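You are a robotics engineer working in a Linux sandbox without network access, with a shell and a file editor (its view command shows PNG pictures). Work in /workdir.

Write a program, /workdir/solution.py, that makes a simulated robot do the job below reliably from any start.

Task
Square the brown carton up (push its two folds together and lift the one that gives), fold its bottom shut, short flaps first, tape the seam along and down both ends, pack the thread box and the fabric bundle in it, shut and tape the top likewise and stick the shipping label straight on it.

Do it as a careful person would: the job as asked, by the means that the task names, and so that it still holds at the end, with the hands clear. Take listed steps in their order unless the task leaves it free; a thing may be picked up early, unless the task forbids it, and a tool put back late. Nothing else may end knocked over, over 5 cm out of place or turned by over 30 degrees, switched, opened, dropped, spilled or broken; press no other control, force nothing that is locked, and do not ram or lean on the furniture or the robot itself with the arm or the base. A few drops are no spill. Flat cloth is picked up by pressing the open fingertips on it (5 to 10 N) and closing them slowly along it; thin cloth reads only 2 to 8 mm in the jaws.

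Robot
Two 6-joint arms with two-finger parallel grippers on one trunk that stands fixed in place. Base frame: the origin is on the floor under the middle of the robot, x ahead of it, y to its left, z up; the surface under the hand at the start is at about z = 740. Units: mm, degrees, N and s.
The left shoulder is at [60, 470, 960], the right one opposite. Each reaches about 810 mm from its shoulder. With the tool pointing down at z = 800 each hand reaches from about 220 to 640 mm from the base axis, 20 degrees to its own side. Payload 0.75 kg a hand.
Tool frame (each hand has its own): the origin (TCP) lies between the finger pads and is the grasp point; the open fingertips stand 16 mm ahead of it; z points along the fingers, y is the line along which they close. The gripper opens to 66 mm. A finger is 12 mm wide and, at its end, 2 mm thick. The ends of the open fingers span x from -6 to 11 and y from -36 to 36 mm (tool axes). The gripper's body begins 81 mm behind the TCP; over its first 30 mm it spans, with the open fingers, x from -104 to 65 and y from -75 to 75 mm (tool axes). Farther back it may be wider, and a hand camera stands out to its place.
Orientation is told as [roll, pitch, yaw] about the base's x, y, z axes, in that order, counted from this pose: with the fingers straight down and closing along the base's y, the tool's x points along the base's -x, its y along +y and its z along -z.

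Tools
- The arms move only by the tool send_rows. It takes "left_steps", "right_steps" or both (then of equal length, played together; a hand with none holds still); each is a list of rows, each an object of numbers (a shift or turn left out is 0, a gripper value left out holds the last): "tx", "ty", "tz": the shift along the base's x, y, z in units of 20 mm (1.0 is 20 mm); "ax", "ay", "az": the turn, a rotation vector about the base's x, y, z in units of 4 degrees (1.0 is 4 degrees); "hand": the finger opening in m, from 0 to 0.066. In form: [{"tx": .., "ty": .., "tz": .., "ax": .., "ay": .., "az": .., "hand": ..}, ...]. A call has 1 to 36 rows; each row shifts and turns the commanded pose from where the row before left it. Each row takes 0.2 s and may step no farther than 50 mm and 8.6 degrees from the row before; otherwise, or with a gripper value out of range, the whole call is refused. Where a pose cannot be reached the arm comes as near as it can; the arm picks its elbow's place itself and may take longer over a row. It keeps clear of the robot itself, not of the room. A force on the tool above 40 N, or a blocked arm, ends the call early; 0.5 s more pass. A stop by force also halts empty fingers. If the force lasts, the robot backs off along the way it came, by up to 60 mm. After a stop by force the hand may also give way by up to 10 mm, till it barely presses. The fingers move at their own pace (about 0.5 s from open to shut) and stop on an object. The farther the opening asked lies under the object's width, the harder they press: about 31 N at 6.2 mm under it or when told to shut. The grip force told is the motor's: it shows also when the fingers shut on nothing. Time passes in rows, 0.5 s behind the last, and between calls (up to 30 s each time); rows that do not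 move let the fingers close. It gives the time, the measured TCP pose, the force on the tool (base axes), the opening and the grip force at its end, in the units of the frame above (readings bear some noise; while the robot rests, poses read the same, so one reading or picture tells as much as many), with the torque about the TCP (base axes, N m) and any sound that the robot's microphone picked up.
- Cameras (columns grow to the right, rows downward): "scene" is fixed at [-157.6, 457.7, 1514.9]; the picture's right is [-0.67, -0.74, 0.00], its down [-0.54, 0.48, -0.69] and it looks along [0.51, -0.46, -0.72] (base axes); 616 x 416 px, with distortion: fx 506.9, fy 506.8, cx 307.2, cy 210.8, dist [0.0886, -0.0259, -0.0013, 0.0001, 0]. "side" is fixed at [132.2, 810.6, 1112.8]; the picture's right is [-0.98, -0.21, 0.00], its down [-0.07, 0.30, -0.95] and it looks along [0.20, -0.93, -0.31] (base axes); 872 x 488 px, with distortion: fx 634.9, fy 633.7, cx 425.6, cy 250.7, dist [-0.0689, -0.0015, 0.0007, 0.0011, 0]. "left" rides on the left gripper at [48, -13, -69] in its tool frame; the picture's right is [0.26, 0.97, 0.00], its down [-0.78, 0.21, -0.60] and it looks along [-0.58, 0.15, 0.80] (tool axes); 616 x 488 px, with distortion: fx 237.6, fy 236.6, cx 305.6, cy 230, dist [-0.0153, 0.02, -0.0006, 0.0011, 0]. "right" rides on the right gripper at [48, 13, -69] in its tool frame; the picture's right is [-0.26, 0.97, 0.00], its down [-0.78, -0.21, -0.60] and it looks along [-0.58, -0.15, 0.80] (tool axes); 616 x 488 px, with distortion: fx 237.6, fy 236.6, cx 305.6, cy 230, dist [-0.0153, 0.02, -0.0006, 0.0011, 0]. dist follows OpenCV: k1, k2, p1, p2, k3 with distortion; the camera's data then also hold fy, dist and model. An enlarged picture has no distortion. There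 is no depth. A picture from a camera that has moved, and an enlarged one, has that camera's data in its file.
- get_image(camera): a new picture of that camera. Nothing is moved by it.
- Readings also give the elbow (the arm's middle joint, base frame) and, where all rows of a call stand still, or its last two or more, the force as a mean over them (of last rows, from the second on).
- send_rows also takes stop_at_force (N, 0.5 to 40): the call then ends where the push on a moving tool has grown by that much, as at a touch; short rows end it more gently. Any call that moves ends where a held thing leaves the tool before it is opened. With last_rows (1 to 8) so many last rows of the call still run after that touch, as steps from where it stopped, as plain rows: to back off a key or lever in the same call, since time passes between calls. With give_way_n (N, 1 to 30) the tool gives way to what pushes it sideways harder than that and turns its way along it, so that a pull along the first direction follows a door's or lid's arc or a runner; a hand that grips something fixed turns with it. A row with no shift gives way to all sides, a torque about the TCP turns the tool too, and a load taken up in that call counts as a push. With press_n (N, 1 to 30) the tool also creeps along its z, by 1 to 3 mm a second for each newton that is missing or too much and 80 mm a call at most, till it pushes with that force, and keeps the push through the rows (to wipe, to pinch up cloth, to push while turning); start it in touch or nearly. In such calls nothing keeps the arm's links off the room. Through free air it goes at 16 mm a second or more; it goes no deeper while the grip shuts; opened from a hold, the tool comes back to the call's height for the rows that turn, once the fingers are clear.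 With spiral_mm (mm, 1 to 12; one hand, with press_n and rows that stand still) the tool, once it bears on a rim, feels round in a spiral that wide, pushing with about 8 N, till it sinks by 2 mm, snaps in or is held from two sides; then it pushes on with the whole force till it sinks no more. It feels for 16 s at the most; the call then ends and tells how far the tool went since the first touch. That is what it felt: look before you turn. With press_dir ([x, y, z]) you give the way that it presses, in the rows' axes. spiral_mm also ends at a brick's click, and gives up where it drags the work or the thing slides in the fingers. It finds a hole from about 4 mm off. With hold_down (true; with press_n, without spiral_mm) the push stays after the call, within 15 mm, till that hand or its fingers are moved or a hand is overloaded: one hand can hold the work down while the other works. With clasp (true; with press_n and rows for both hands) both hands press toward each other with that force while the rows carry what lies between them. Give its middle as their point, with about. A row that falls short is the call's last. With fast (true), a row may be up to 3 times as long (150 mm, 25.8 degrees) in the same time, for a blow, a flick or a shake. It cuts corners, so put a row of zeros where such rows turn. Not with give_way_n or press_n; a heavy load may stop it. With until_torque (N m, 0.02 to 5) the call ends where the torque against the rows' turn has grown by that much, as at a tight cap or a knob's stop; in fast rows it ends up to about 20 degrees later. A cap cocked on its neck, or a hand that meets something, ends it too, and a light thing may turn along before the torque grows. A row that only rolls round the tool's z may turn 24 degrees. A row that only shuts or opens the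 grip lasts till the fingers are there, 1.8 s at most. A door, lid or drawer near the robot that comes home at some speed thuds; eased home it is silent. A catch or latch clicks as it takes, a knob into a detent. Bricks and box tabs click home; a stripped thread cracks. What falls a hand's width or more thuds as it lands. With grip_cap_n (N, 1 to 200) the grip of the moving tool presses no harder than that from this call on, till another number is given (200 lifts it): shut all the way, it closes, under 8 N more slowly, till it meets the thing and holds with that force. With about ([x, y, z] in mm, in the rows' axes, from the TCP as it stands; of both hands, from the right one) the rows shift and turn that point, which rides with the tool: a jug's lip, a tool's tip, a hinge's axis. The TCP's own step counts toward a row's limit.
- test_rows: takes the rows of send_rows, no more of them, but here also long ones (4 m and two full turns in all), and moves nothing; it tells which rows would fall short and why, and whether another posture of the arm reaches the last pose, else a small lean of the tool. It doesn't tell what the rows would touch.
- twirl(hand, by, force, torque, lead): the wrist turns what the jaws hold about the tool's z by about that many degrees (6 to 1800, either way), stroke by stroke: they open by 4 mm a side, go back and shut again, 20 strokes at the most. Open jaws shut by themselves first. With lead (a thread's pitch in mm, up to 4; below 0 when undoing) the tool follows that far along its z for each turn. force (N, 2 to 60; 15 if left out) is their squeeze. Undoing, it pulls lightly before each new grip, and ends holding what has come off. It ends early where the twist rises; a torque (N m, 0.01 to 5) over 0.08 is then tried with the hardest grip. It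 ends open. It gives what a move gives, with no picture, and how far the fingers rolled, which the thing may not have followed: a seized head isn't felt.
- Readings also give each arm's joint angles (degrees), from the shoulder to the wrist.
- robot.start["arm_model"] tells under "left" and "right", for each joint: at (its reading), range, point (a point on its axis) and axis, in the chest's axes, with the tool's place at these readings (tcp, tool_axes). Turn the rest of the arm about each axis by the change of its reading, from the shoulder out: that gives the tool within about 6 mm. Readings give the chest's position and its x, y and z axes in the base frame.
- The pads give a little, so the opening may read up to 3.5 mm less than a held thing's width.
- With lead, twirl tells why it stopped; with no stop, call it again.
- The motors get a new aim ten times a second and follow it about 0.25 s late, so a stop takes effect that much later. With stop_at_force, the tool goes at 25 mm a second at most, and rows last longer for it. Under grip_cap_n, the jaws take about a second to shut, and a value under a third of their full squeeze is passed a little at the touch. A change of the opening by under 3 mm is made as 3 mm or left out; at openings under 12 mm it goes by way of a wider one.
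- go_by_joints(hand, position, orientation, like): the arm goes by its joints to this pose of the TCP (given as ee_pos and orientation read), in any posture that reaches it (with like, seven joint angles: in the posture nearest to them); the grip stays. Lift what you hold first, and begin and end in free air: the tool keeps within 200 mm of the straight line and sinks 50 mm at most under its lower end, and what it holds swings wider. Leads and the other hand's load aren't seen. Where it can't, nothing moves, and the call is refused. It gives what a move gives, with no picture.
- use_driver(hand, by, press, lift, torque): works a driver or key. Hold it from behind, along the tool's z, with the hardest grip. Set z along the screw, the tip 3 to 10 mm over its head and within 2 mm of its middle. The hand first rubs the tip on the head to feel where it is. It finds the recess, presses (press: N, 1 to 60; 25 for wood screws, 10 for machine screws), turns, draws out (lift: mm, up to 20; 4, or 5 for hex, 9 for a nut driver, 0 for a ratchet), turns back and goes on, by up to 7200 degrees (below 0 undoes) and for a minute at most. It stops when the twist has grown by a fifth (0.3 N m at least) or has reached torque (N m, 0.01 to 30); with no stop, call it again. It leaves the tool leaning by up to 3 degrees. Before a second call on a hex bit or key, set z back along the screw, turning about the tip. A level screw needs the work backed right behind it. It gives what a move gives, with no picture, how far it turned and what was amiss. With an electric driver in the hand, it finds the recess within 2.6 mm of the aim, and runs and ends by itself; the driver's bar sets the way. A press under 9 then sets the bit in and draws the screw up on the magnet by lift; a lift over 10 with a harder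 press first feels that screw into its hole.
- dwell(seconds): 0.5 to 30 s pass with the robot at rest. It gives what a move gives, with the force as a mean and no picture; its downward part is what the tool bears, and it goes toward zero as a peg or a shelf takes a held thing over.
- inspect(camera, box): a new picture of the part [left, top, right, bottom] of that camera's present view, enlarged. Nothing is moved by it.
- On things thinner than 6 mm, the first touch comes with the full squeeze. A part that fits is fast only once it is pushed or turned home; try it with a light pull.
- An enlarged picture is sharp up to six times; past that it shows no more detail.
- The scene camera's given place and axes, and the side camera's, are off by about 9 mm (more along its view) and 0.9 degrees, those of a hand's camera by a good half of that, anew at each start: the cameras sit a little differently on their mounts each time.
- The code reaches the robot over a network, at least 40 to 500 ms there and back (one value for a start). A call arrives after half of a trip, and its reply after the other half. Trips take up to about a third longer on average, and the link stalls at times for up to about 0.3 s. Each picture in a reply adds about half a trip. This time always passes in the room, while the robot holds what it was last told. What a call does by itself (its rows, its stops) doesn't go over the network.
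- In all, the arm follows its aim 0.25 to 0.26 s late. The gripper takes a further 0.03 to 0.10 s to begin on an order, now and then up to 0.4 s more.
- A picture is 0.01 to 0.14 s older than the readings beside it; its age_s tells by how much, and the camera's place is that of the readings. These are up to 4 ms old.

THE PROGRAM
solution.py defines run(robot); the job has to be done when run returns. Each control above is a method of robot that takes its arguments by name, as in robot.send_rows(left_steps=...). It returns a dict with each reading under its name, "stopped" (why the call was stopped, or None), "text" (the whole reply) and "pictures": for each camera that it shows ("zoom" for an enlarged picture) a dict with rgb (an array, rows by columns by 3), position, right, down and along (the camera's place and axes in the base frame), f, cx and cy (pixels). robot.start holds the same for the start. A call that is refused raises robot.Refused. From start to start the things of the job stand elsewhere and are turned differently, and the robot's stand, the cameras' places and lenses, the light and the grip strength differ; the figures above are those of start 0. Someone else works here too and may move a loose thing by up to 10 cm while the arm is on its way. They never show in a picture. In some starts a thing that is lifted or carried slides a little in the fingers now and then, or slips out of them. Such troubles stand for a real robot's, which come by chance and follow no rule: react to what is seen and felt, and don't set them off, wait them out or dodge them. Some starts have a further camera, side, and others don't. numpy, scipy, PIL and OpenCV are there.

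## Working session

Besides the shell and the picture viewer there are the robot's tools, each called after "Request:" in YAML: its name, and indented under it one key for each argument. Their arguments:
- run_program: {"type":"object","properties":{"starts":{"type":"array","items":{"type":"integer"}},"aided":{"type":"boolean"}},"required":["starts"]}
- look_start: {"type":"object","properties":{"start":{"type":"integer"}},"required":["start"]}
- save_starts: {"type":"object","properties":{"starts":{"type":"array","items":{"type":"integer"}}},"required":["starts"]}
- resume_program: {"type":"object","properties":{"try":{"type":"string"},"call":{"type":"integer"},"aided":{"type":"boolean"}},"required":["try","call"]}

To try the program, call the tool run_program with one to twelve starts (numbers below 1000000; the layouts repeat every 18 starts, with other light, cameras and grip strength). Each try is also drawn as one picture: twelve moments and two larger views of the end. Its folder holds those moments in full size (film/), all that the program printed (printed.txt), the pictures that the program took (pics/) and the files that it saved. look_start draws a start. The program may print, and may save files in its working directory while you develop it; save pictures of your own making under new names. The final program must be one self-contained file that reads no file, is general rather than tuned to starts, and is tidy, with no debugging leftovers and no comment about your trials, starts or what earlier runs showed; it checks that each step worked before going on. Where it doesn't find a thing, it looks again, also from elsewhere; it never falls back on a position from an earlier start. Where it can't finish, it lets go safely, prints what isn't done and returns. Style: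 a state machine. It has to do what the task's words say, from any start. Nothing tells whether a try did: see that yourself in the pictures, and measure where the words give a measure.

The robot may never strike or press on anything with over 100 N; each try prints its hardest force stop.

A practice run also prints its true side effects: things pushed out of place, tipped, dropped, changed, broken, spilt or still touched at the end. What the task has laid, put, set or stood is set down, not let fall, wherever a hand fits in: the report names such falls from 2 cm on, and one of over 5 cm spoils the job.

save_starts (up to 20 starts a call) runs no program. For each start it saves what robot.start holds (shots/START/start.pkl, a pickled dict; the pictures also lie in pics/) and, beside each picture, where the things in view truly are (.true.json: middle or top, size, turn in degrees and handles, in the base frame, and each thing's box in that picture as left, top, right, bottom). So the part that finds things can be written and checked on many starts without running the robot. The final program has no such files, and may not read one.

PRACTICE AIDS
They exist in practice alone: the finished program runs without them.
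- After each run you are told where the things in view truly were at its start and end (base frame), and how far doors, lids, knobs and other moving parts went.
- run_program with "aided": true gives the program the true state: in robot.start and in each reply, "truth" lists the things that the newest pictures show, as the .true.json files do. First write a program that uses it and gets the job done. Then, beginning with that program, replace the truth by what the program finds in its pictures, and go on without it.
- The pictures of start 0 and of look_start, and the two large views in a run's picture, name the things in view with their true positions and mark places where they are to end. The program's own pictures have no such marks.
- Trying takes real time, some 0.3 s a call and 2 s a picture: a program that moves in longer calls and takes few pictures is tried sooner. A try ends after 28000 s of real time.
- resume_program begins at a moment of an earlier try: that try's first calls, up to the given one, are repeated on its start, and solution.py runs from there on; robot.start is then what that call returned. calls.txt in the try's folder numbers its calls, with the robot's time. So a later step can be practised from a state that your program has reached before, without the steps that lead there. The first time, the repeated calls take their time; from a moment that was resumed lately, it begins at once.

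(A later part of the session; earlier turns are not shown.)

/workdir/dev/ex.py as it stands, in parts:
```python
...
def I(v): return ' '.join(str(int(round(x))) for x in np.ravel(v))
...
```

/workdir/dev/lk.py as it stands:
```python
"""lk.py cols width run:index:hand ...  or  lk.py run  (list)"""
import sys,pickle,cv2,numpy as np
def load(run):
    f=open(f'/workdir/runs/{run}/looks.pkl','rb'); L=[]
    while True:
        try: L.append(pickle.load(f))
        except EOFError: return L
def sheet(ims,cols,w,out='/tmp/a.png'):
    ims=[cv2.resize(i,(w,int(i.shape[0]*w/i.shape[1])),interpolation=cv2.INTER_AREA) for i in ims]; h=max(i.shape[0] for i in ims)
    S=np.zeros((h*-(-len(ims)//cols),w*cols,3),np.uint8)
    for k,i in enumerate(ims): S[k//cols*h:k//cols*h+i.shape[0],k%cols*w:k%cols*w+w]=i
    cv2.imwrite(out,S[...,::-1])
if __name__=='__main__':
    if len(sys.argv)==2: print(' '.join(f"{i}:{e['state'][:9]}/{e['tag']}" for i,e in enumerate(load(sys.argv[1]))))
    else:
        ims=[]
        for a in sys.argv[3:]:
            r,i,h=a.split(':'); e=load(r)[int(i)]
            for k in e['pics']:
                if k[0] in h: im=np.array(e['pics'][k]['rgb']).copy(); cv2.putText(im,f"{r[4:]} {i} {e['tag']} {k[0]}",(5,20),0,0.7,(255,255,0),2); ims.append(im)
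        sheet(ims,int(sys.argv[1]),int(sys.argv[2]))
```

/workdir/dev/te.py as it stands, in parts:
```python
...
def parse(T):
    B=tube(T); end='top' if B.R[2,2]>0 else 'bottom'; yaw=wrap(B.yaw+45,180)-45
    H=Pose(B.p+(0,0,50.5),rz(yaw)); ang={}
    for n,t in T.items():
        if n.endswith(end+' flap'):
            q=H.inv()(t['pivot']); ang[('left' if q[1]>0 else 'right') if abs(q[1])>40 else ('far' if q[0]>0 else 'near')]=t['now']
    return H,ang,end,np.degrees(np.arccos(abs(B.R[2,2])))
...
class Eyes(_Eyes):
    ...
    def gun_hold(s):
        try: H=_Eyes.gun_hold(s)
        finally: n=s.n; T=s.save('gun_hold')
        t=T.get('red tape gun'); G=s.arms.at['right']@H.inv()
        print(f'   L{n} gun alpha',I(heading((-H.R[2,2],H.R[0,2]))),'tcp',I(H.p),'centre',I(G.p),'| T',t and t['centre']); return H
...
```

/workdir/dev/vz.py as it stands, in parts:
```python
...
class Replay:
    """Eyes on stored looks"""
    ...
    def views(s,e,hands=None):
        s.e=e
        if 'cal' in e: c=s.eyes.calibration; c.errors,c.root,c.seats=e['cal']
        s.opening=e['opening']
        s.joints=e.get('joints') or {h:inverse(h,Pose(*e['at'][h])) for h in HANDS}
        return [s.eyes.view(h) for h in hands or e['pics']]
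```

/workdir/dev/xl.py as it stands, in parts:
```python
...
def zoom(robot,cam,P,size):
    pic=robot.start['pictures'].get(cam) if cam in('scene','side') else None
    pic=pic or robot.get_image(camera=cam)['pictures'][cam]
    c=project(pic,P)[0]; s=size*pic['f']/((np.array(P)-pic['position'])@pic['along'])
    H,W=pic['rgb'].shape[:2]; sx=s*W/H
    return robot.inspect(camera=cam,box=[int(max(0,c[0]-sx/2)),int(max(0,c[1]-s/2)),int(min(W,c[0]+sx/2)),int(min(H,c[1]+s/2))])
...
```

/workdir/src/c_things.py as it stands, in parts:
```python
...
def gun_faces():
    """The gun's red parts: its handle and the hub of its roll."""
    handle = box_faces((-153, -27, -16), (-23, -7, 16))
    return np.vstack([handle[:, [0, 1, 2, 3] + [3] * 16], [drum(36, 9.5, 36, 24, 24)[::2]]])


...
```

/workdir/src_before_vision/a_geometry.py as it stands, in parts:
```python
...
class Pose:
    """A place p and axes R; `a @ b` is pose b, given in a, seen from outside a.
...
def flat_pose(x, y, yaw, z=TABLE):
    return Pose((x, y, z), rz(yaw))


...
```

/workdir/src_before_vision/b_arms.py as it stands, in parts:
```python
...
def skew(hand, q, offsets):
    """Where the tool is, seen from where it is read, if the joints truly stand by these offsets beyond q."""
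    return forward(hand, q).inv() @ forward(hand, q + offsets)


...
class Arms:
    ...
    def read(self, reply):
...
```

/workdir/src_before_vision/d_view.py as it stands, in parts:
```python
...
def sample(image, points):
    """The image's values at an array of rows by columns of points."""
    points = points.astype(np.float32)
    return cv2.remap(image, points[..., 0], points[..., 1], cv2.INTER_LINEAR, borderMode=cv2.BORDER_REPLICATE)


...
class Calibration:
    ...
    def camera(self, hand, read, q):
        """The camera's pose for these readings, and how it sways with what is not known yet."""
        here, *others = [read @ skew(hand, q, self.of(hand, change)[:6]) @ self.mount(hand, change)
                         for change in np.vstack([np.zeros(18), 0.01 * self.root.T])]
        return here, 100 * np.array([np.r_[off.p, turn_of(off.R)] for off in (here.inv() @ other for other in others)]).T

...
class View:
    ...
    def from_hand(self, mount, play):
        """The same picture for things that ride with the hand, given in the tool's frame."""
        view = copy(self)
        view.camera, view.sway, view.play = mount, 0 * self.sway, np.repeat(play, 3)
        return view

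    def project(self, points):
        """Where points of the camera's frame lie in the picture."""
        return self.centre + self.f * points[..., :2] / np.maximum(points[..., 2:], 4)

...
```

View /workdir/runs/080_start10/film.png

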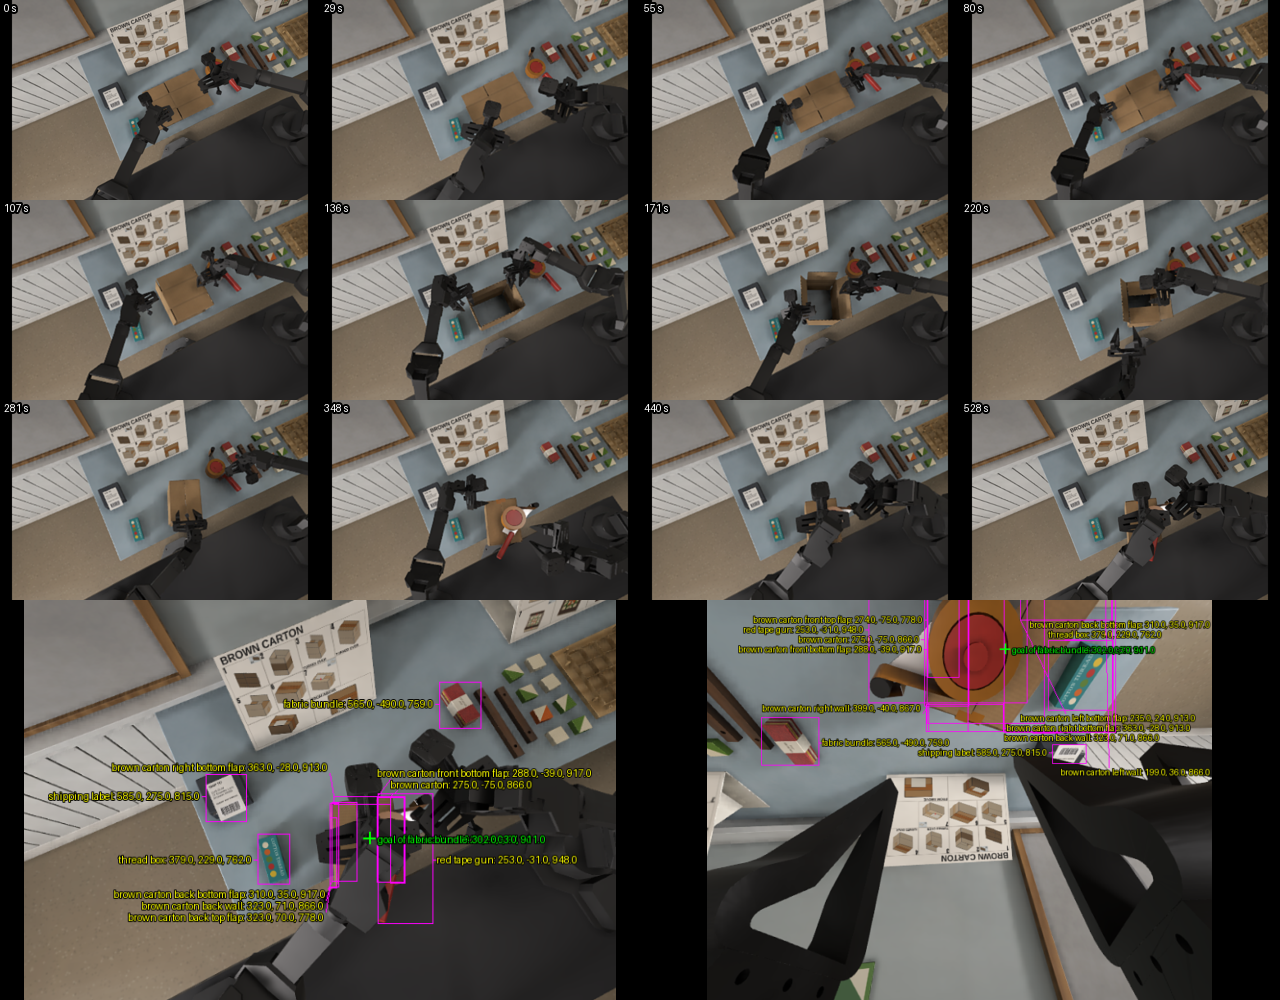

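```bash
cd /workdir; cat > /tmp/c1.py <<'E'
import sys; sys.path.insert(0,'/workdir/dev'); import xl
for s in (1,2,4,8,10):
    C=xl.load(f'/workdir/runs/080_start{s}')
    print(s,'max grasp',max(c[2].get('right_grasp_force',0) for c in C),max(c[2].get('left_grasp_force',0) for c in C))
C=xl.load('/workdir/runs/080_start10')
for i in range(158,176):
    n,kw,o=C[i]; print(i,n,o.get('right_grip_width'),o.get('right_grasp_force'),o.get('right_ft_torque'),list(o['pictures']),[t['name'] for t in o.get('truth',[]) if 'gun' in t['name']])
E
python3 /tmp/c1.py
```

```text
1 max grasp 33.8 33.7
2 max grasp 33.6 34.0
4 max grasp 33.5 33.5
8 max grasp 32.5 32.7
10 max grasp 33.5 33.5
158 send_rows 21.6 32.6 [-0.16, 0.37, 0.1] [] ['red tape gun']
159 send_rows 21.6 32.7 [-0.07, 0.39, 0.06] [] ['red tape gun']
160 send_rows 21.6 32.3 [-0.08, 0.26, -0.01] [] ['red tape gun']
161 get_image None None None ['right'] ['red tape gun']
162 send_rows 21.6 32.2 [-0.15, 0.39, 0.09] [] ['red tape gun']
163 send_rows 22.2 33.1 [-0.4, -1.28, 0.06] [] ['red tape gun']
164 send_rows 22.8 32.7 [-0.42, -1.29, 0.06] [] ['red tape gun']
165 send_rows 22.8 33.3 [-0.44, -1.17, 0.02] [] ['red tape gun']
166 send_rows 22.8 32.8 [-0.85, -1.31, 0.1] [] ['red tape gun']
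167 send_rows 22.8 33.0 [-0.33, -1.4, 0.01] [] ['red tape gun']
168 send_rows 22.8 33.3 [-0.33, -1.43, -0.05] [] ['red tape gun']
169 send_rows 21.6 32.7 [0.29, -0.03, 0.02] [] ['red tape gun']
170 send_rows 21.6 32.0 [-0.18, 0.36, 0.0] [] ['red tape gun']
171 send_rows 21.6 32.0 [-0.15, 0.46, 0.04] [] ['red tape gun']
172 send_rows 21.6 31.9 [-0.16, 0.5, 0.04] [] ['red tape gun']
173 send_rows 21.6 32.2 [-0.22, -0.35, -0.07] [] ['red tape gun']
174 send_rows 21.6 33.1 [-0.55, -0.24, -0.08] [] ['red tape gun']
175 send_rows 22.8 33.1 [-0.2, -1.2, -0.02] [] ['red tape gun']
```

```bash
cd /workdir; cat > /tmp/c2.py <<'E'
exec(open('/workdir/dev/vz.py').read())
def rd(o,h): return Pose(o[h+'_ee_pos'],Rotation.from_euler('xyz',o[h+'_orientation'],degrees=True).as_matrix()@DOWN)
for run,a,b in (('080_start10',160,176),('080_start8',165,178)):
    C=xl.load('/workdir/runs/'+run); print(run)
    for i in range(a,b):
        n,kw,o=C[i]
        if n!='send_rows': continue
        T={t['name']:t for t in o['truth']}; t=T['red tape gun']; c=T.get('brown carton')
        d=vec(*t['centre'])-vec(*t['handles'][0]); H=rd(o,'right')
        print(i,'g',o['right_grip_width'],'tq',o['right_ft_torque'],'centre',t['centre'],'d in tool',I(H.R.T@d),'c in tool',I(H.inv()(t['centre'])),'carton',c and (c['centre'],c['tilt']))
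E
python3 /tmp/c2.py
```

```text
080_start10
160 g 21.6 tq [-0.08, 0.26, -0.01] centre [525.0, -123.0, 1020.0] d in tool 53 -14 79 c in tool 34 -16 49 carton ([358.0, -132.0, 866.0], 90)
162 g 21.6 tq [-0.15, 0.39, 0.09] centre [514.0, -118.0, 1013.0] d in tool 53 -15 77 c in tool 34 -17 49 carton ([358.0, -132.0, 866.0], 90)
163 g 22.2 tq [-0.4, -1.28, 0.06] centre [511.0, -118.0, 1013.0] d in tool 51 -21 77 c in tool 33 -20 48 carton ([359.0, -132.0, 866.0], 90)
164 g 22.8 tq [-0.42, -1.29, 0.06] centre [509.0, -117.0, 1013.0] d in tool 51 -25 77 c in tool 33 -21 48 carton ([359.0, -132.0, 866.0], 90)
165 g 22.8 tq [-0.44, -1.17, 0.02] centre [505.0, -115.0, 1012.0] d in tool 52 -25 76 c in tool 33 -22 48 carton ([343.0, -132.0, 866.0], 90)
166 g 22.8 tq [-0.85, -1.31, 0.1] centre [504.0, -116.0, 1012.0] d in tool 52 -25 76 c in tool 34 -22 48 carton ([343.0, -132.0, 866.0], 90)
167 g 22.8 tq [-0.33, -1.4, 0.01] centre [496.0, -110.0, 1043.0] d in tool 53 -25 76 c in tool 34 -22 48 carton ([335.0, -128.0, 866.0], 90)
168 g 22.8 tq [-0.33, -1.43, -0.05] centre [495.0, -109.0, 1057.0] d in tool 51 -24 76 c in tool 33 -22 48 carton ([335.0, -128.0, 866.0], 90)
169 g 21.6 tq [0.29, -0.03, 0.02] centre [513.0, -118.0, 1100.0] d in tool 52 -16 77 c in tool 35 -17 50 carton ([335.0, -128.0, 866.0], 90)
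170 g 21.6 tq [-0.18, 0.36, 0.0] centre [513.0, -116.0, 1087.0] d in tool 53 -16 78 c in tool 35 -17 50 carton ([335.0, -128.0, 866.0], 90)
171 g 21.6 tq [-0.15, 0.46, 0.04] centre [513.0, -120.0, 1089.0] d in tool 53 -15 78 c in tool 35 -16 51 carton ([335.0, -128.0, 866.0], 90)
172 g 21.6 tq [-0.16, 0.5, 0.04] centre [489.0, -108.0, 1086.0] d in tool 53 -15 78 c in tool 35 -17 51 carton ([335.0, -128.0, 866.0], 90)
173 g 21.6 tq [-0.22, -0.35, -0.07] centre [491.0, -115.0, 1061.0] d in tool 53 -17 77 c in tool 35 -18 50 carton ([335.0, -128.0, 866.0], 90)
174 g 21.6 tq [-0.55, -0.24, -0.08] centre [490.0, -116.0, 1044.0] d in tool 52 -17 77 c in tool 35 -17 50 carton ([335.0, -128.0, 866.0], 90)
175 g 22.8 tq [-0.2, -1.2, -0.02] centre [420.0, -86.0, 1045.0] d in tool 52 -24 76 c in tool 35 -22 50 carton ([278.0, -101.0, 866.0], 90)
080_start8
165 g 21.6 tq [0.27, -0.08, -0.04] centre [530.0, -111.0, 1022.0] d in tool 54 -16 76 c in tool 35 -16 47 carton ([358.0, -128.0, 866.0], 90)
167 g 21.6 tq [-0.13, 0.45, 0.09] centre [519.0, -105.0, 1019.0] d in tool 53 -16 77 c in tool 34 -16 46 carton ([358.0, -128.0, 866.0], 90)
168 g 21.8 tq [-0.26, -1.05, 0.04] centre [513.0, -105.0, 1017.0] d in tool 52 -19 76 c in tool 34 -18 46 carton ([358.0, -128.0, 866.0], 90)
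169 g 21.8 tq [-0.07, -1.15, 0.07] centre [507.0, -103.0, 1047.0] d in tool 52 -21 76 c in tool 34 -18 46 carton ([352.0, -129.0, 867.0], 90)
170 g 22.1 tq [-0.05, -1.08, 0.07] centre [507.0, -103.0, 1061.0] d in tool 53 -22 77 c in tool 34 -18 46 carton ([352.0, -129.0, 867.0], 90)
171 g 22.1 tq [-0.64, -0.49, 0.14] centre [507.0, -102.0, 1062.0] d in tool 53 -21 76 c in tool 35 -18 46 carton ([352.0, -129.0, 866.0], 90)
172 g 21.6 tq [0.29, 0.01, -0.01] centre [517.0, -109.0, 1098.0] d in tool 53 -18 77 c in tool 35 -16 47 carton ([352.0, -129.0, 866.0], 90)
173 g 21.6 tq [-0.29, 0.39, 0.08] centre [519.0, -107.0, 1094.0] d in tool 53 -18 77 c in tool 34 -16 47 carton ([352.0, -129.0, 866.0], 90)
174 g 21.6 tq [-0.16, 0.43, 0.09] centre [495.0, -94.0, 1086.0] d in tool 53 -18 77 c in tool 35 -16 47 carton ([352.0, -129.0, 866.0], 90)
175 g 21.6 tq [-0.18, 0.48, 0.02] centre [492.0, -97.0, 1091.0] d in tool 54 -18 77 c in tool 35 -16 47 carton ([352.0, -129.0, 866.0], 90)
176 g 21.6 tq [-0.51, 0.05, -0.01] centre [490.0, -96.0, 1080.0] d in tool 54 -17 76 c in tool 35 -15 46 carton ([353.0, -128.0, 866.0], 90)
177 g 21.6 tq [-0.35, -0.12, -0.02] centre [490.0, -96.0, 1080.0] d in tool 55 -17 76 c in tool 35 -16 46 carton ([353.0, -128.0, 866.0], 90)
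```

```bash
cd /workdir; cat > dev/tp.py <<'E'
"""tp.py run a b : true roller pose in the carton frame at each call"""
exec(open('/workdir/dev/vz.py').read())
def rd(o,h): return Pose(o[h+'_ee_pos'],Rotation.from_euler('xyz',o[h+'_orientation'],degrees=True).as_matrix()@DOWN)
def rows(run,a,b,C=None):
    C=C or xl.load('/workdir/runs/'+run); B=None; B0=None
    for i in range(a,min(b,len(C))):
        n,kw,o=C[i]
        if n!='send_rows': continue
        T={t['name']:t for t in o['truth']}; t=T.get('red tape gun')
        try: B=parse(T)[0]
        except Exception: pass
        if not t or B is None: continue
        B0=B0 or B
        d=B.R.T@(vec(*t['centre'])-vec(*t['handles'][0])); c=B.inv()(t['centre'])
        psi=np.degrees(np.arctan2(-d[0],-d[2]))+10.4; side=np.degrees(np.arcsin(d[1]/np.linalg.norm(d)))
        r=c+rx(side)@ry(psi)@NOSE_DOWN@ROLLER
        m=B0.inv()@B
        yield i,o,r,psi,side,f"{i} roller {I(r-(0,0,CARD))} psi {psi:.0f} side {side:.0f} g{o['right_grip_width']} tq{np.linalg.norm(o['right_ft_torque']):.1f} box {I(m.p)} {m.yaw:.0f} {o.get('heard') or ''} {(o['stopped'] or '')[:50]}"
if __name__=='__main__' and len(sys.argv)>3:
    for k in range(1,len(sys.argv),3):
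        print(sys.argv[k])
        for *_,s in rows(sys.argv[k],int(sys.argv[k+1]),int(sys.argv[k+2])): print(' ',s)
E
python3 dev/tp.py 080_start10 160 169 080_start4 199 209 080_start8 165 171 080_start1 164 169 080_start2 151 157 080_start1 347 353 080_start8 361 367
```

```text
080_start10
  160 roller 133 6 -49 psi -13 side 3 g21.6 tq0.3 box 0 0 0 -0  
  162 roller 122 7 -56 psi -13 side 3 g21.6 tq0.4 box 0 0 0 -0  
  163 roller 122 5 -56 psi -14 side 3 g22.2 tq1.3 box 0 0 0 -0  
  164 roller 122 5 -57 psi -15 side 3 g22.8 tq1.4 box 0 0 0 -0  
  165 roller 121 27 -57 psi -14 side 4 g22.8 tq1.3 box -7 -7 0 -5  
  166 roller 121 25 -57 psi -14 side 3 g22.8 tq1.6 box -7 -7 0 -5  
  167 roller 121 27 -26 psi -15 side 3 g22.8 tq1.4 box -16 -6 0 -5  
  168 roller 119 30 -13 psi -14 side 4 g22.8 tq1.5 box -16 -6 0 -5  
080_start4
  199 roller 133 5 -45 psi -13 side 2 g21.8 tq0.4 box 0 0 0 -0  
  201 roller 119 5 -55 psi -12 side 2 g21.8 tq0.4 box 0 0 0 -0  
  202 roller 121 1 -56 psi -14 side 1 g22.1 tq1.3 box 0 0 0 -0  
  203 roller 121 -4 -57 psi -15 side 0 g22.4 tq1.4 box 0 1 0 -0  
  204 roller 120 3 -58 psi -13 side 1 g22.8 tq1.2 box -12 1 0 -1  
  205 roller 120 3 -57 psi -13 side 1 g22.8 tq1.5 box -12 1 0 -1  
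  206 roller 120 7 -24 psi -14 side 1 g22.8 tq1.4 box -19 1 0 -2 rip 
  207 roller 120 10 -10 psi -14 side 2 g22.8 tq1.3 box -19 1 0 -2 rip 
  208 roller 120 10 -12 psi -14 side 2 g22.8 tq1.0 box -19 1 0 -2  
080_start8
  165 roller 141 8 -47 psi -13 side 3 g21.6 tq0.3 box 0 0 0 0  
  167 roller 128 10 -50 psi -13 side 3 g21.6 tq0.5 box 0 0 0 0  
  168 roller 120 7 -52 psi -12 side 2 g21.8 tq1.1 box 0 0 0 -0 rip 
  169 roller 120 13 -23 psi -13 side 3 g21.8 tq1.2 box -3 -3 1 -2 rip 
  170 roller 121 14 -9 psi -14 side 3 g22.1 tq1.1 box -3 -3 1 -2  
080_start1
  164 roller 134 23 -46 psi -13 side 10 g21.8 tq0.5 box 0 0 0 0  
  166 roller 121 8 -47 psi -13 side 4 g21.8 tq0.2 box 0 0 0 0  
  167 roller 121 10 -51 psi -13 side 4 g22.0 tq1.2 box -3 -2 1 -1 rip 
  168 roller 119 14 -22 psi -14 side 4 g22.0 tq1.0 box -8 -5 3 -3 rip 
080_start2
  151 roller 136 17 -52 psi -14 side 7 g21.8 tq0.5 box 0 0 0 0  
  153 roller 121 8 -49 psi -14 side 5 g21.8 tq0.5 box 0 0 0 0  
  154 roller 122 4 -50 psi -15 side 4 g22.0 tq1.2 box 0 1 0 0 rip 
  155 roller 122 9 -18 psi -17 side 5 g22.4 tq1.2 box -1 1 1 0 rip 
  156 roller 121 9 -11 psi -17 side 5 g22.7 tq1.1 box -1 1 1 0  
080_start1
  347 roller 134 13 -41 psi -14 side 7 g21.8 tq0.5 box 0 0 0 -0  
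  349 roller 122 10 -48 psi -13 side 5 g21.8 tq0.5 box 0 0 0 -0  
  350 roller 120 4 -48 psi -14 side 4 g22.0 tq1.3 box 0 0 0 -0 rip 
  351 roller 121 2 -17 psi -17 side 3 g22.5 tq1.2 box 0 0 0 -0 rip 
  352 roller 122 5 -7 psi -17 side 4 g22.5 tq1.1 box 0 0 0 -0  
080_start8
  361 roller 142 9 -47 psi -13 side 4 g21.6 tq0.3 box 0 0 0 -0  
  363 roller 126 8 -51 psi -13 side 3 g21.6 tq0.5 box 0 0 0 -0  
  364 roller 121 3 -54 psi -13 side 2 g22.1 tq1.2 box 0 0 0 -0 rip 
  365 roller 121 5 -20 psi -15 side 3 g22.3 tq0.9 box 0 0 0 -0 rip 
  366 roller 123 3 -11 psi -15 side 2 g22.3 tq1.1 box 0 0 0 -0  
```

```bash
cd /workdir; python3 dev/lk.py 2 600 080_start10:19:r 080_start10:21:r
```

```text
(no output)
```

View /tmp/a.png

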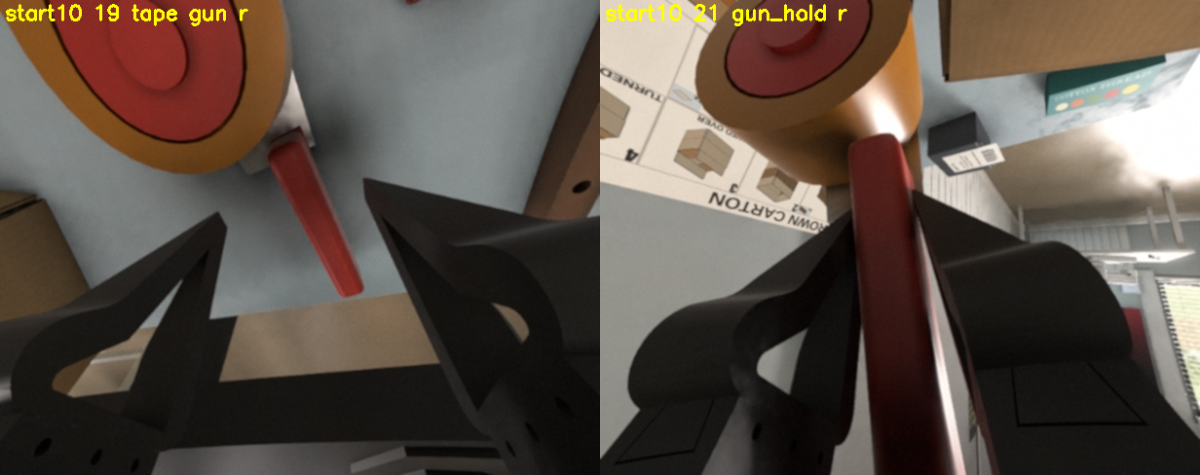

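```bash
cd /workdir; python3 dev/tp.py 080_start1 181 194 080_start1 365 376 080_start8 185 200 080_start8 372 395 080_start8 454 468 080_start2 169 183 | sed 's/roller //; s/ box/ b/' | cut -c1-80 | pr -2 -t -w150
```

```text
080_start1								     377 15 -3 10 psi -16 side 3 g21.8 tq0.3 b 0 0 0 -0
  181 -96 1 11 psi -27 side 4 g22.0 tq0.9 b 0 0 0 -0 rip, rip, rip	     378 16 -3 11 psi -16 side 3 g21.8 tq0.3 b 0 0 0 -0 rip
  182 -99 4 14 psi -31 side 6 g21.8 tq0.5 b 1 1 0 -0			     379 14 -3 10 psi -16 side 3 g21.8 tq0.3 b 0 0 0 -0
  184 -123 -8 -15 psi -64 side 6 g21.8 tq0.7 b 1 2 0 -0			     380 -98 -1 10 psi -27 side 2 g21.8 tq0.8 b 0 0 0 -0 rip, rip, rip
  185 -121 -6 -18 psi -64 side 7 g21.8 tq0.9 b 1 2 0 -0			     381 -100 1 18 psi -30 side 3 g21.6 tq0.4 b 0 0 0 -0
  186 -121 -2 -20 psi -62 side 8 g22.5 tq1.3 b 1 2 0 -0 rip		     383 -125 9 -7 psi -63 side 9 g21.6 tq0.6 b 0 0 0 -0
  187 -120 -1 -56 psi -62 side 8 g22.5 tq1.3 b 1 3 0 -0 rip		     384 -124 14 -11 psi -63 side 9 g21.6 tq0.5 b 0 0 0 -0
  188 -130 5 -67 psi -50 side 8 g22.5 tq0.2 b 2 3 0 -0			     385 -122 15 -16 psi -63 side 9 g21.6 tq0.7 b 0 0 0 -0
  189 -145 12 -57 psi -19 side 8 g22.5 tq0.4 b 2 3 0 -0			     386 -122 17 -18 psi -63 side 10 g22.3 tq1.6 b 0 0 0 -0
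  190 -148 14 -47 psi -10 side 8 g22.5 tq0.8 b 2 4 0 0			     387 -122 17 -19 psi -62 side 10 g22.7 tq1.6 b 0 0 0 -0
  191 -174 17 -55 psi -4 side 9 g22.5 tq0.4 b 1 7 0 0			     388 -122 15 -20 psi -62 side 9 g23.1 tq1.8 b 0 0 0 -0
  193 -154 -59 31 psi -21 side 7 g22.5 tq0.4 b 1 8 0 -0 snap		     389 -122 16 -19 psi -62 side 7 g23.1 tq1.8 b 7 0 0 2
080_start1								     390 -121 16 -52 psi -63 side 6 g23.1 tq1.7 b 9 0 0 2
  365 -125 -10 1 psi -22 side 1 g21.8 tq0.5 b 0 0 0 0 rip, rip, rip	     391 -121 17 -57 psi -63 side 7 g23.1 tq1.7 b 9 0 0 2
  366 -107 3 18 psi -31 side 4 g21.8 tq0.5 b 0 0 0 0			     392 -138 22 -73 psi -49 side 7 g23.1 tq0.2 b 9 0 0 2 snap, rip
  368 -129 -2 -9 psi -64 side 3 g21.8 tq0.7 b 0 0 0 0			     394 -163 -35 26 psi -22 side 8 g22.3 tq0.3 b 9 0 0 2 snap
  369 -129 0 -13 psi -64 side 3 g21.8 tq0.7 b 0 0 0 0			   080_start8
  370 -121 2 -12 psi -66 side 3 g21.8 tq0.7 b 0 0 0 0			     454 -117 -6 6 psi -22 side 1 g21.8 tq0.4 b 0 0 0 0 rip, rip, rip
  371 -122 3 -14 psi -65 side 3 g22.0 tq1.3 b 0 0 0 0 rip		     455 -103 6 18 psi -29 side 4 g21.6 tq0.5 b 0 0 0 0
  372 -122 3 -52 psi -64 side 4 g22.5 tq1.2 b 0 0 0 0 rip		     457 -126 3 -10 psi -63 side 6 g21.6 tq0.7 b 0 0 0 0
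  373 -132 8 -64 psi -51 side 4 g22.5 tq0.2 b 0 0 0 0 snap, rip		     458 -122 8 -13 psi -64 side 7 g21.6 tq0.4 b 0 0 0 0
  375 -163 -48 31 psi -21 side 4 g22.5 tq0.4 b 0 0 0 0 snap		     459 -121 11 -18 psi -64 side 7 g21.6 tq1.1 b 0 0 0 0
080_start8								     460 -123 13 -21 psi -62 side 8 g22.1 tq1.6 b 0 0 0 0 rip
  185 -93 3 10 psi -27 side 3 g22.1 tq0.9 b 0 0 0 0 rip, rip, rip	     461 -123 10 -59 psi -61 side 6 g23.1 tq1.4 b 0 0 0 0 rip, snap, rip
  186 -97 4 21 psi -30 side 3 g21.6 tq0.4 b 0 0 0 0			     462 -129 12 -68 psi -49 side 7 g23.1 tq0.2 b 0 0 0 0
  188 -123 5 -13 psi -62 side 4 g21.6 tq0.7 b 0 0 0 0			     463 -145 18 -57 psi -19 side 7 g22.9 tq0.4 b 0 0 0 0
  189 -121 6 -12 psi -63 side 4 g21.6 tq0.5 b 0 0 0 0			     464 -147 18 -45 psi -10 side 6 g22.9 tq0.8 b 0 0 0 0
  190 -121 7 -16 psi -64 side 4 g21.6 tq0.7 b 0 0 0 0			     465 -166 4 -55 psi -5 side 1 g22.9 tq0.5 b 0 0 0 0
  191 -120 5 -24 psi -62 side 4 g21.8 tq1.0 b 1 1 0 0 rip		     467 -152 -50 30 psi -22 side 4 g22.1 tq0.2 b 0 0 0 0 snap
  192 -122 9 -31 psi -60 side 6 g22.9 tq1.7 b 0 2 0 0			   080_start2
  193 -121 8 -63 psi -61 side 5 g22.9 tq1.7 b 2 2 0 1 rip		     169 -126 -3 -16 psi -22 side 3 g21.8 tq0.5 b 0 0 0 0 rip, rip, rip
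  194 -125 12 -70 psi -50 side 5 g22.7 tq0.3 b 2 3 0 1			     170 -113 10 6 psi -30 side 7 g21.8 tq0.7 b 0 0 0 0
  195 -144 11 -59 psi -20 side 4 g22.7 tq0.6 b 2 3 0 1			     172 -131 -7 -17 psi -63 side 2 g21.8 tq0.6 b 0 0 0 0
  196 -150 12 -47 psi -9 side 6 g22.7 tq0.9 b 2 6 0 1			     173 -121 -7 -16 psi -65 side 3 g21.8 tq0.5 b 0 0 0 0
  197 -172 7 -55 psi -4 side 7 g22.7 tq0.5 b 2 17 0 1			     174 -121 -8 -17 psi -64 side 2 g22.0 tq1.3 b 0 0 0 0 rip
  199 -152 -69 25 psi -20 side 3 g22.7 tq0.4 b 2 18 0 1 snap		     175 -120 -5 -53 psi -64 side 3 g22.2 tq1.1 b 0 0 0 0 rip
080_start8								     176 -119 -5 -59 psi -64 side 4 g22.2 tq1.1 b 0 1 0 0
  372 103 1 9 psi -15 side 2 g21.6 tq0.5 b 0 0 0 -0			     177 -132 -1 -69 psi -51 side 4 g22.2 tq0.2 b 1 1 0 -0
  373 16 -2 10 psi -16 side 3 g21.8 tq0.4 b 0 0 0 -0 rip, rip		     178 -146 3 -63 psi -21 side 4 g22.2 tq0.4 b 1 1 0 -0
  374 16 -2 10 psi -16 side 3 g21.8 tq0.4 b 0 0 0 -0			     179 -152 6 -52 psi -11 side 5 g22.4 tq0.7 b 0 3 0 0
  375 15 -3 10 psi -16 side 3 g21.8 tq0.3 b 0 0 0 -0			     180 -175 9 -59 psi -5 side 6 g22.4 tq0.4 b 1 4 0 0
  376 15 -3 10 psi -16 side 3 g21.8 tq0.3 b 0 0 0 -0			     182 -163 -61 29 psi -21 side 3 g22.2 tq0.3 b 1 4 0 0 snap
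```

```bash
cd /workdir; cat > /tmp/g3.py <<'E'
exec(open('/workdir/dev/vz.py').read())
ims=[]
for run,i in (('080_start10',18),('080_start10',19)):
    e=load(run)[i]; n=load(run)[i+1]; v=Replay().views(dict(e,cal=n['cal']))[0]
    G=flat_pose(474,-366,10,769)
    for z in (0,25):
        xs,ys=np.meshgrid(np.arange(-30,170,0.5),np.arange(90,-90,-0.5)); P=G(np.dstack([xs,ys,0*xs+z]))
        im=sample(v.rgb,v.project(v.camera.inv()(P))).copy()
        cv2.circle(im,(int((141.5+30)*2),int((90+50.5)*2)),24,(0,255,0),1); ims.append(im)
sheet(ims,4,330)
E
python3 /tmp/g3.py; ls runs/067_start*/pics | tail -5; ls start0/pics
```

```text
408_zoom.png
409_side.json
409_side.png
410_zoom.json
410_zoom.png
000_left.json
000_left.png
000_right.json
000_right.png
000_scene.json
000_scene.png
000_side.json
000_side.png
```

View /tmp/a.png

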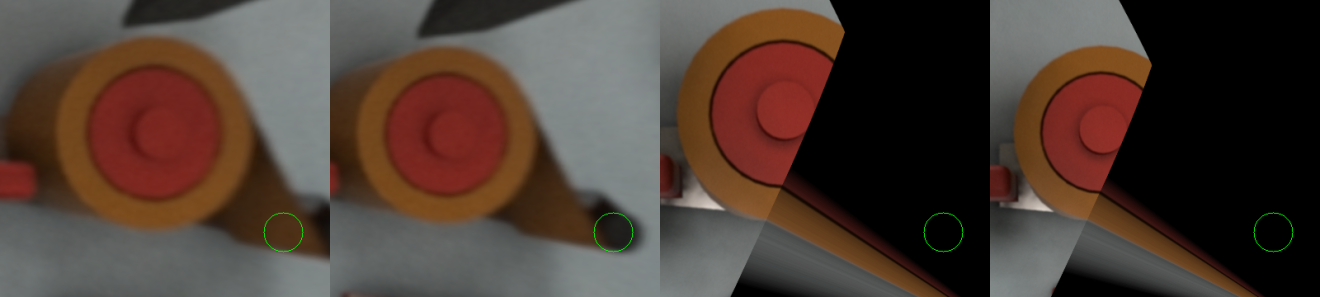

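```bash
cd /workdir; python3 - <<'E'
import cv2,glob
fs=sorted(glob.glob('runs/080_start1/pics/*zoom.png')); print(fs)
import numpy as np
ims=[cv2.resize(cv2.imread(f),(640,432)) for f in fs[-2:]]
cv2.imwrite('/tmp/a.png',np.hstack(ims))
E
```

```text
['runs/080_start1/pics/106_zoom.png', 'runs/080_start1/pics/230_zoom.png', 'runs/080_start1/pics/271_zoom.png', 'runs/080_start1/pics/425_zoom.png']
```

View /tmp/a.png

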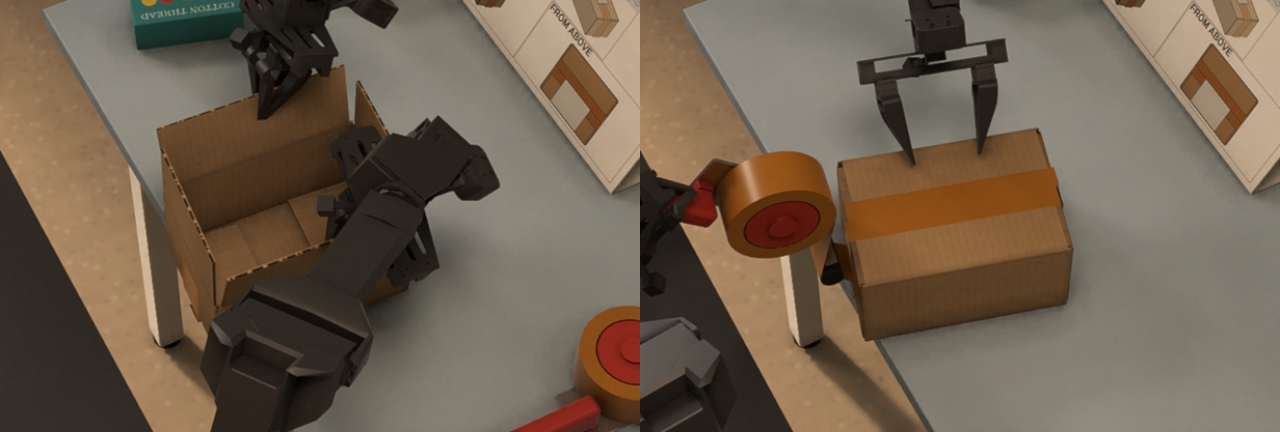

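```bash
cd /workdir
cat > /tmp/g4.py <<'E'
exec(open('/workdir/dev/vz.py').read())
D=[]
for s in (1,2,4,8,10):
    for i,l in enumerate(load(f'080_start{s}')):
        if l['tag']!='gun_hold' or 'red tape gun' not in l['truth']: continue
        at=Pose(*l['at']['right'])@skew('right',l['joints']['right'],l['cal'][0][9:15])
        t=l['truth']['red tape gun']; d=at.R.T@(vec(*t['centre'])-vec(*t['handles'][0])); c=at.inv()(t['centre'])
        al=np.degrees(np.arctan2(d[2],d[0])); H=gun_hold(al,(0,0,0)); tcp=-H.R@c
        D.append((s,i,Replay().views(l)[0],al,tcp))
for spreads,p0 in ((vec(8,10,5),(50,3)),(vec(2,10,2),(54,3)),(vec(1,10,1),(54,3))):
    out=[]
    for s,i,view,al,tcp in D:
        held=Held(lambda v: gun_hold(v[0],(v[1],-18,v[2])).inv()(gun_faces()),'red',spreads)
        f=max((Fit(held,vec(p0[0],a,p0[1]),[view.from_hand(view.mount,(0.5,0.3))]) for a in(-68,-55)),key=lambda f:f.merit)
        out.append(np.r_[s,i,al,tcp,f.values,f.found*100])
    out=np.array(out); ok=out[:,2]>51
    if spreads[0]==2: print('\n'.join(I(o) for o in out))
    e=out[ok][:,[6,7,8]]-out[ok][:,[2,3,5]]; print(spreads,'err mean',e.mean(0),'sd',e.std(0),'true mean',out[ok,2:6].mean(0),out[ok,2:6].std(0))
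E
python3 /tmp/g4.py | pr -3 -t -w150
```

```text
[ 8. 10.  5.] err mean [-4.1 -2.6  5.5] sd [1.4 2 2 33 56 -56 -12 2 52 -60 4 84			    8 46 53 -57 -20 4 51 -61 2 87
1 20 52 -60 -22 -6 48 -63 4 84			  2 34 46 -59 -14 -4 42 -65 6 31		    8 47 53 -61 -11 -6 50 -62 3 87
1 21 56 -64 -15 2 52 -65 3 86			  2 40 53 -57 -22 -1 52 -60 2 89		    8 48 52 -61 -10 -6 50 -62 2 87
1 22 55 -65 -15 -1 52 -65 2 89			  2 41 54 -57 -12 1 51 -61 4 80			    8 54 52 -57 -20 3 50 -61 1 90
1 44 53 -60 -21 -3 49 -61 5 83			  2 42 54 -58 -10 0 50 -62 3 85			    8 55 53 -61 -11 -8 50 -61 1 85
1 45 54 -61 -18 1 51 -60 3 86			  4 27 56 -58 -16 4 55 -60 4 84			    8 56 52 -61 -9 -8 50 -62 0 85
1 46 52 -63 -15 1 50 -61 3 84			  4 28 57 -58 -15 -2 55 -59 3 78		    10 20 56 -61 -16 3 54 -61 4 71
2 21 53 -57 -22 0 51 -62 3 87			  4 29 50 -63 -19 -6 45 -67 5 74		    10 21 56 -63 -16 -1 53 -60 5 67
2 22 56 -66 -11 -1 52 -69 4 82			  8 21 54 -59 -19 4 53 -64 2 89			    10 22 40 -66 -19 -3 52 -68 0 34
2 23 59 -67 -9 -2 56 -70 2 94			  8 22 54 -62 -10 -5 51 -64 3 83		    [ 2. 10.  2.] err mean [-2.6 -1.8  4. ] sd [0.9 1
2 32 54 -56 -22 1 53 -60 4 87			  8 23 53 -61 -12 -6 51 -64 2 87		    [ 1. 10.  1.] err mean [-1.6 -1.7  3.5] sd [0.7 2
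```

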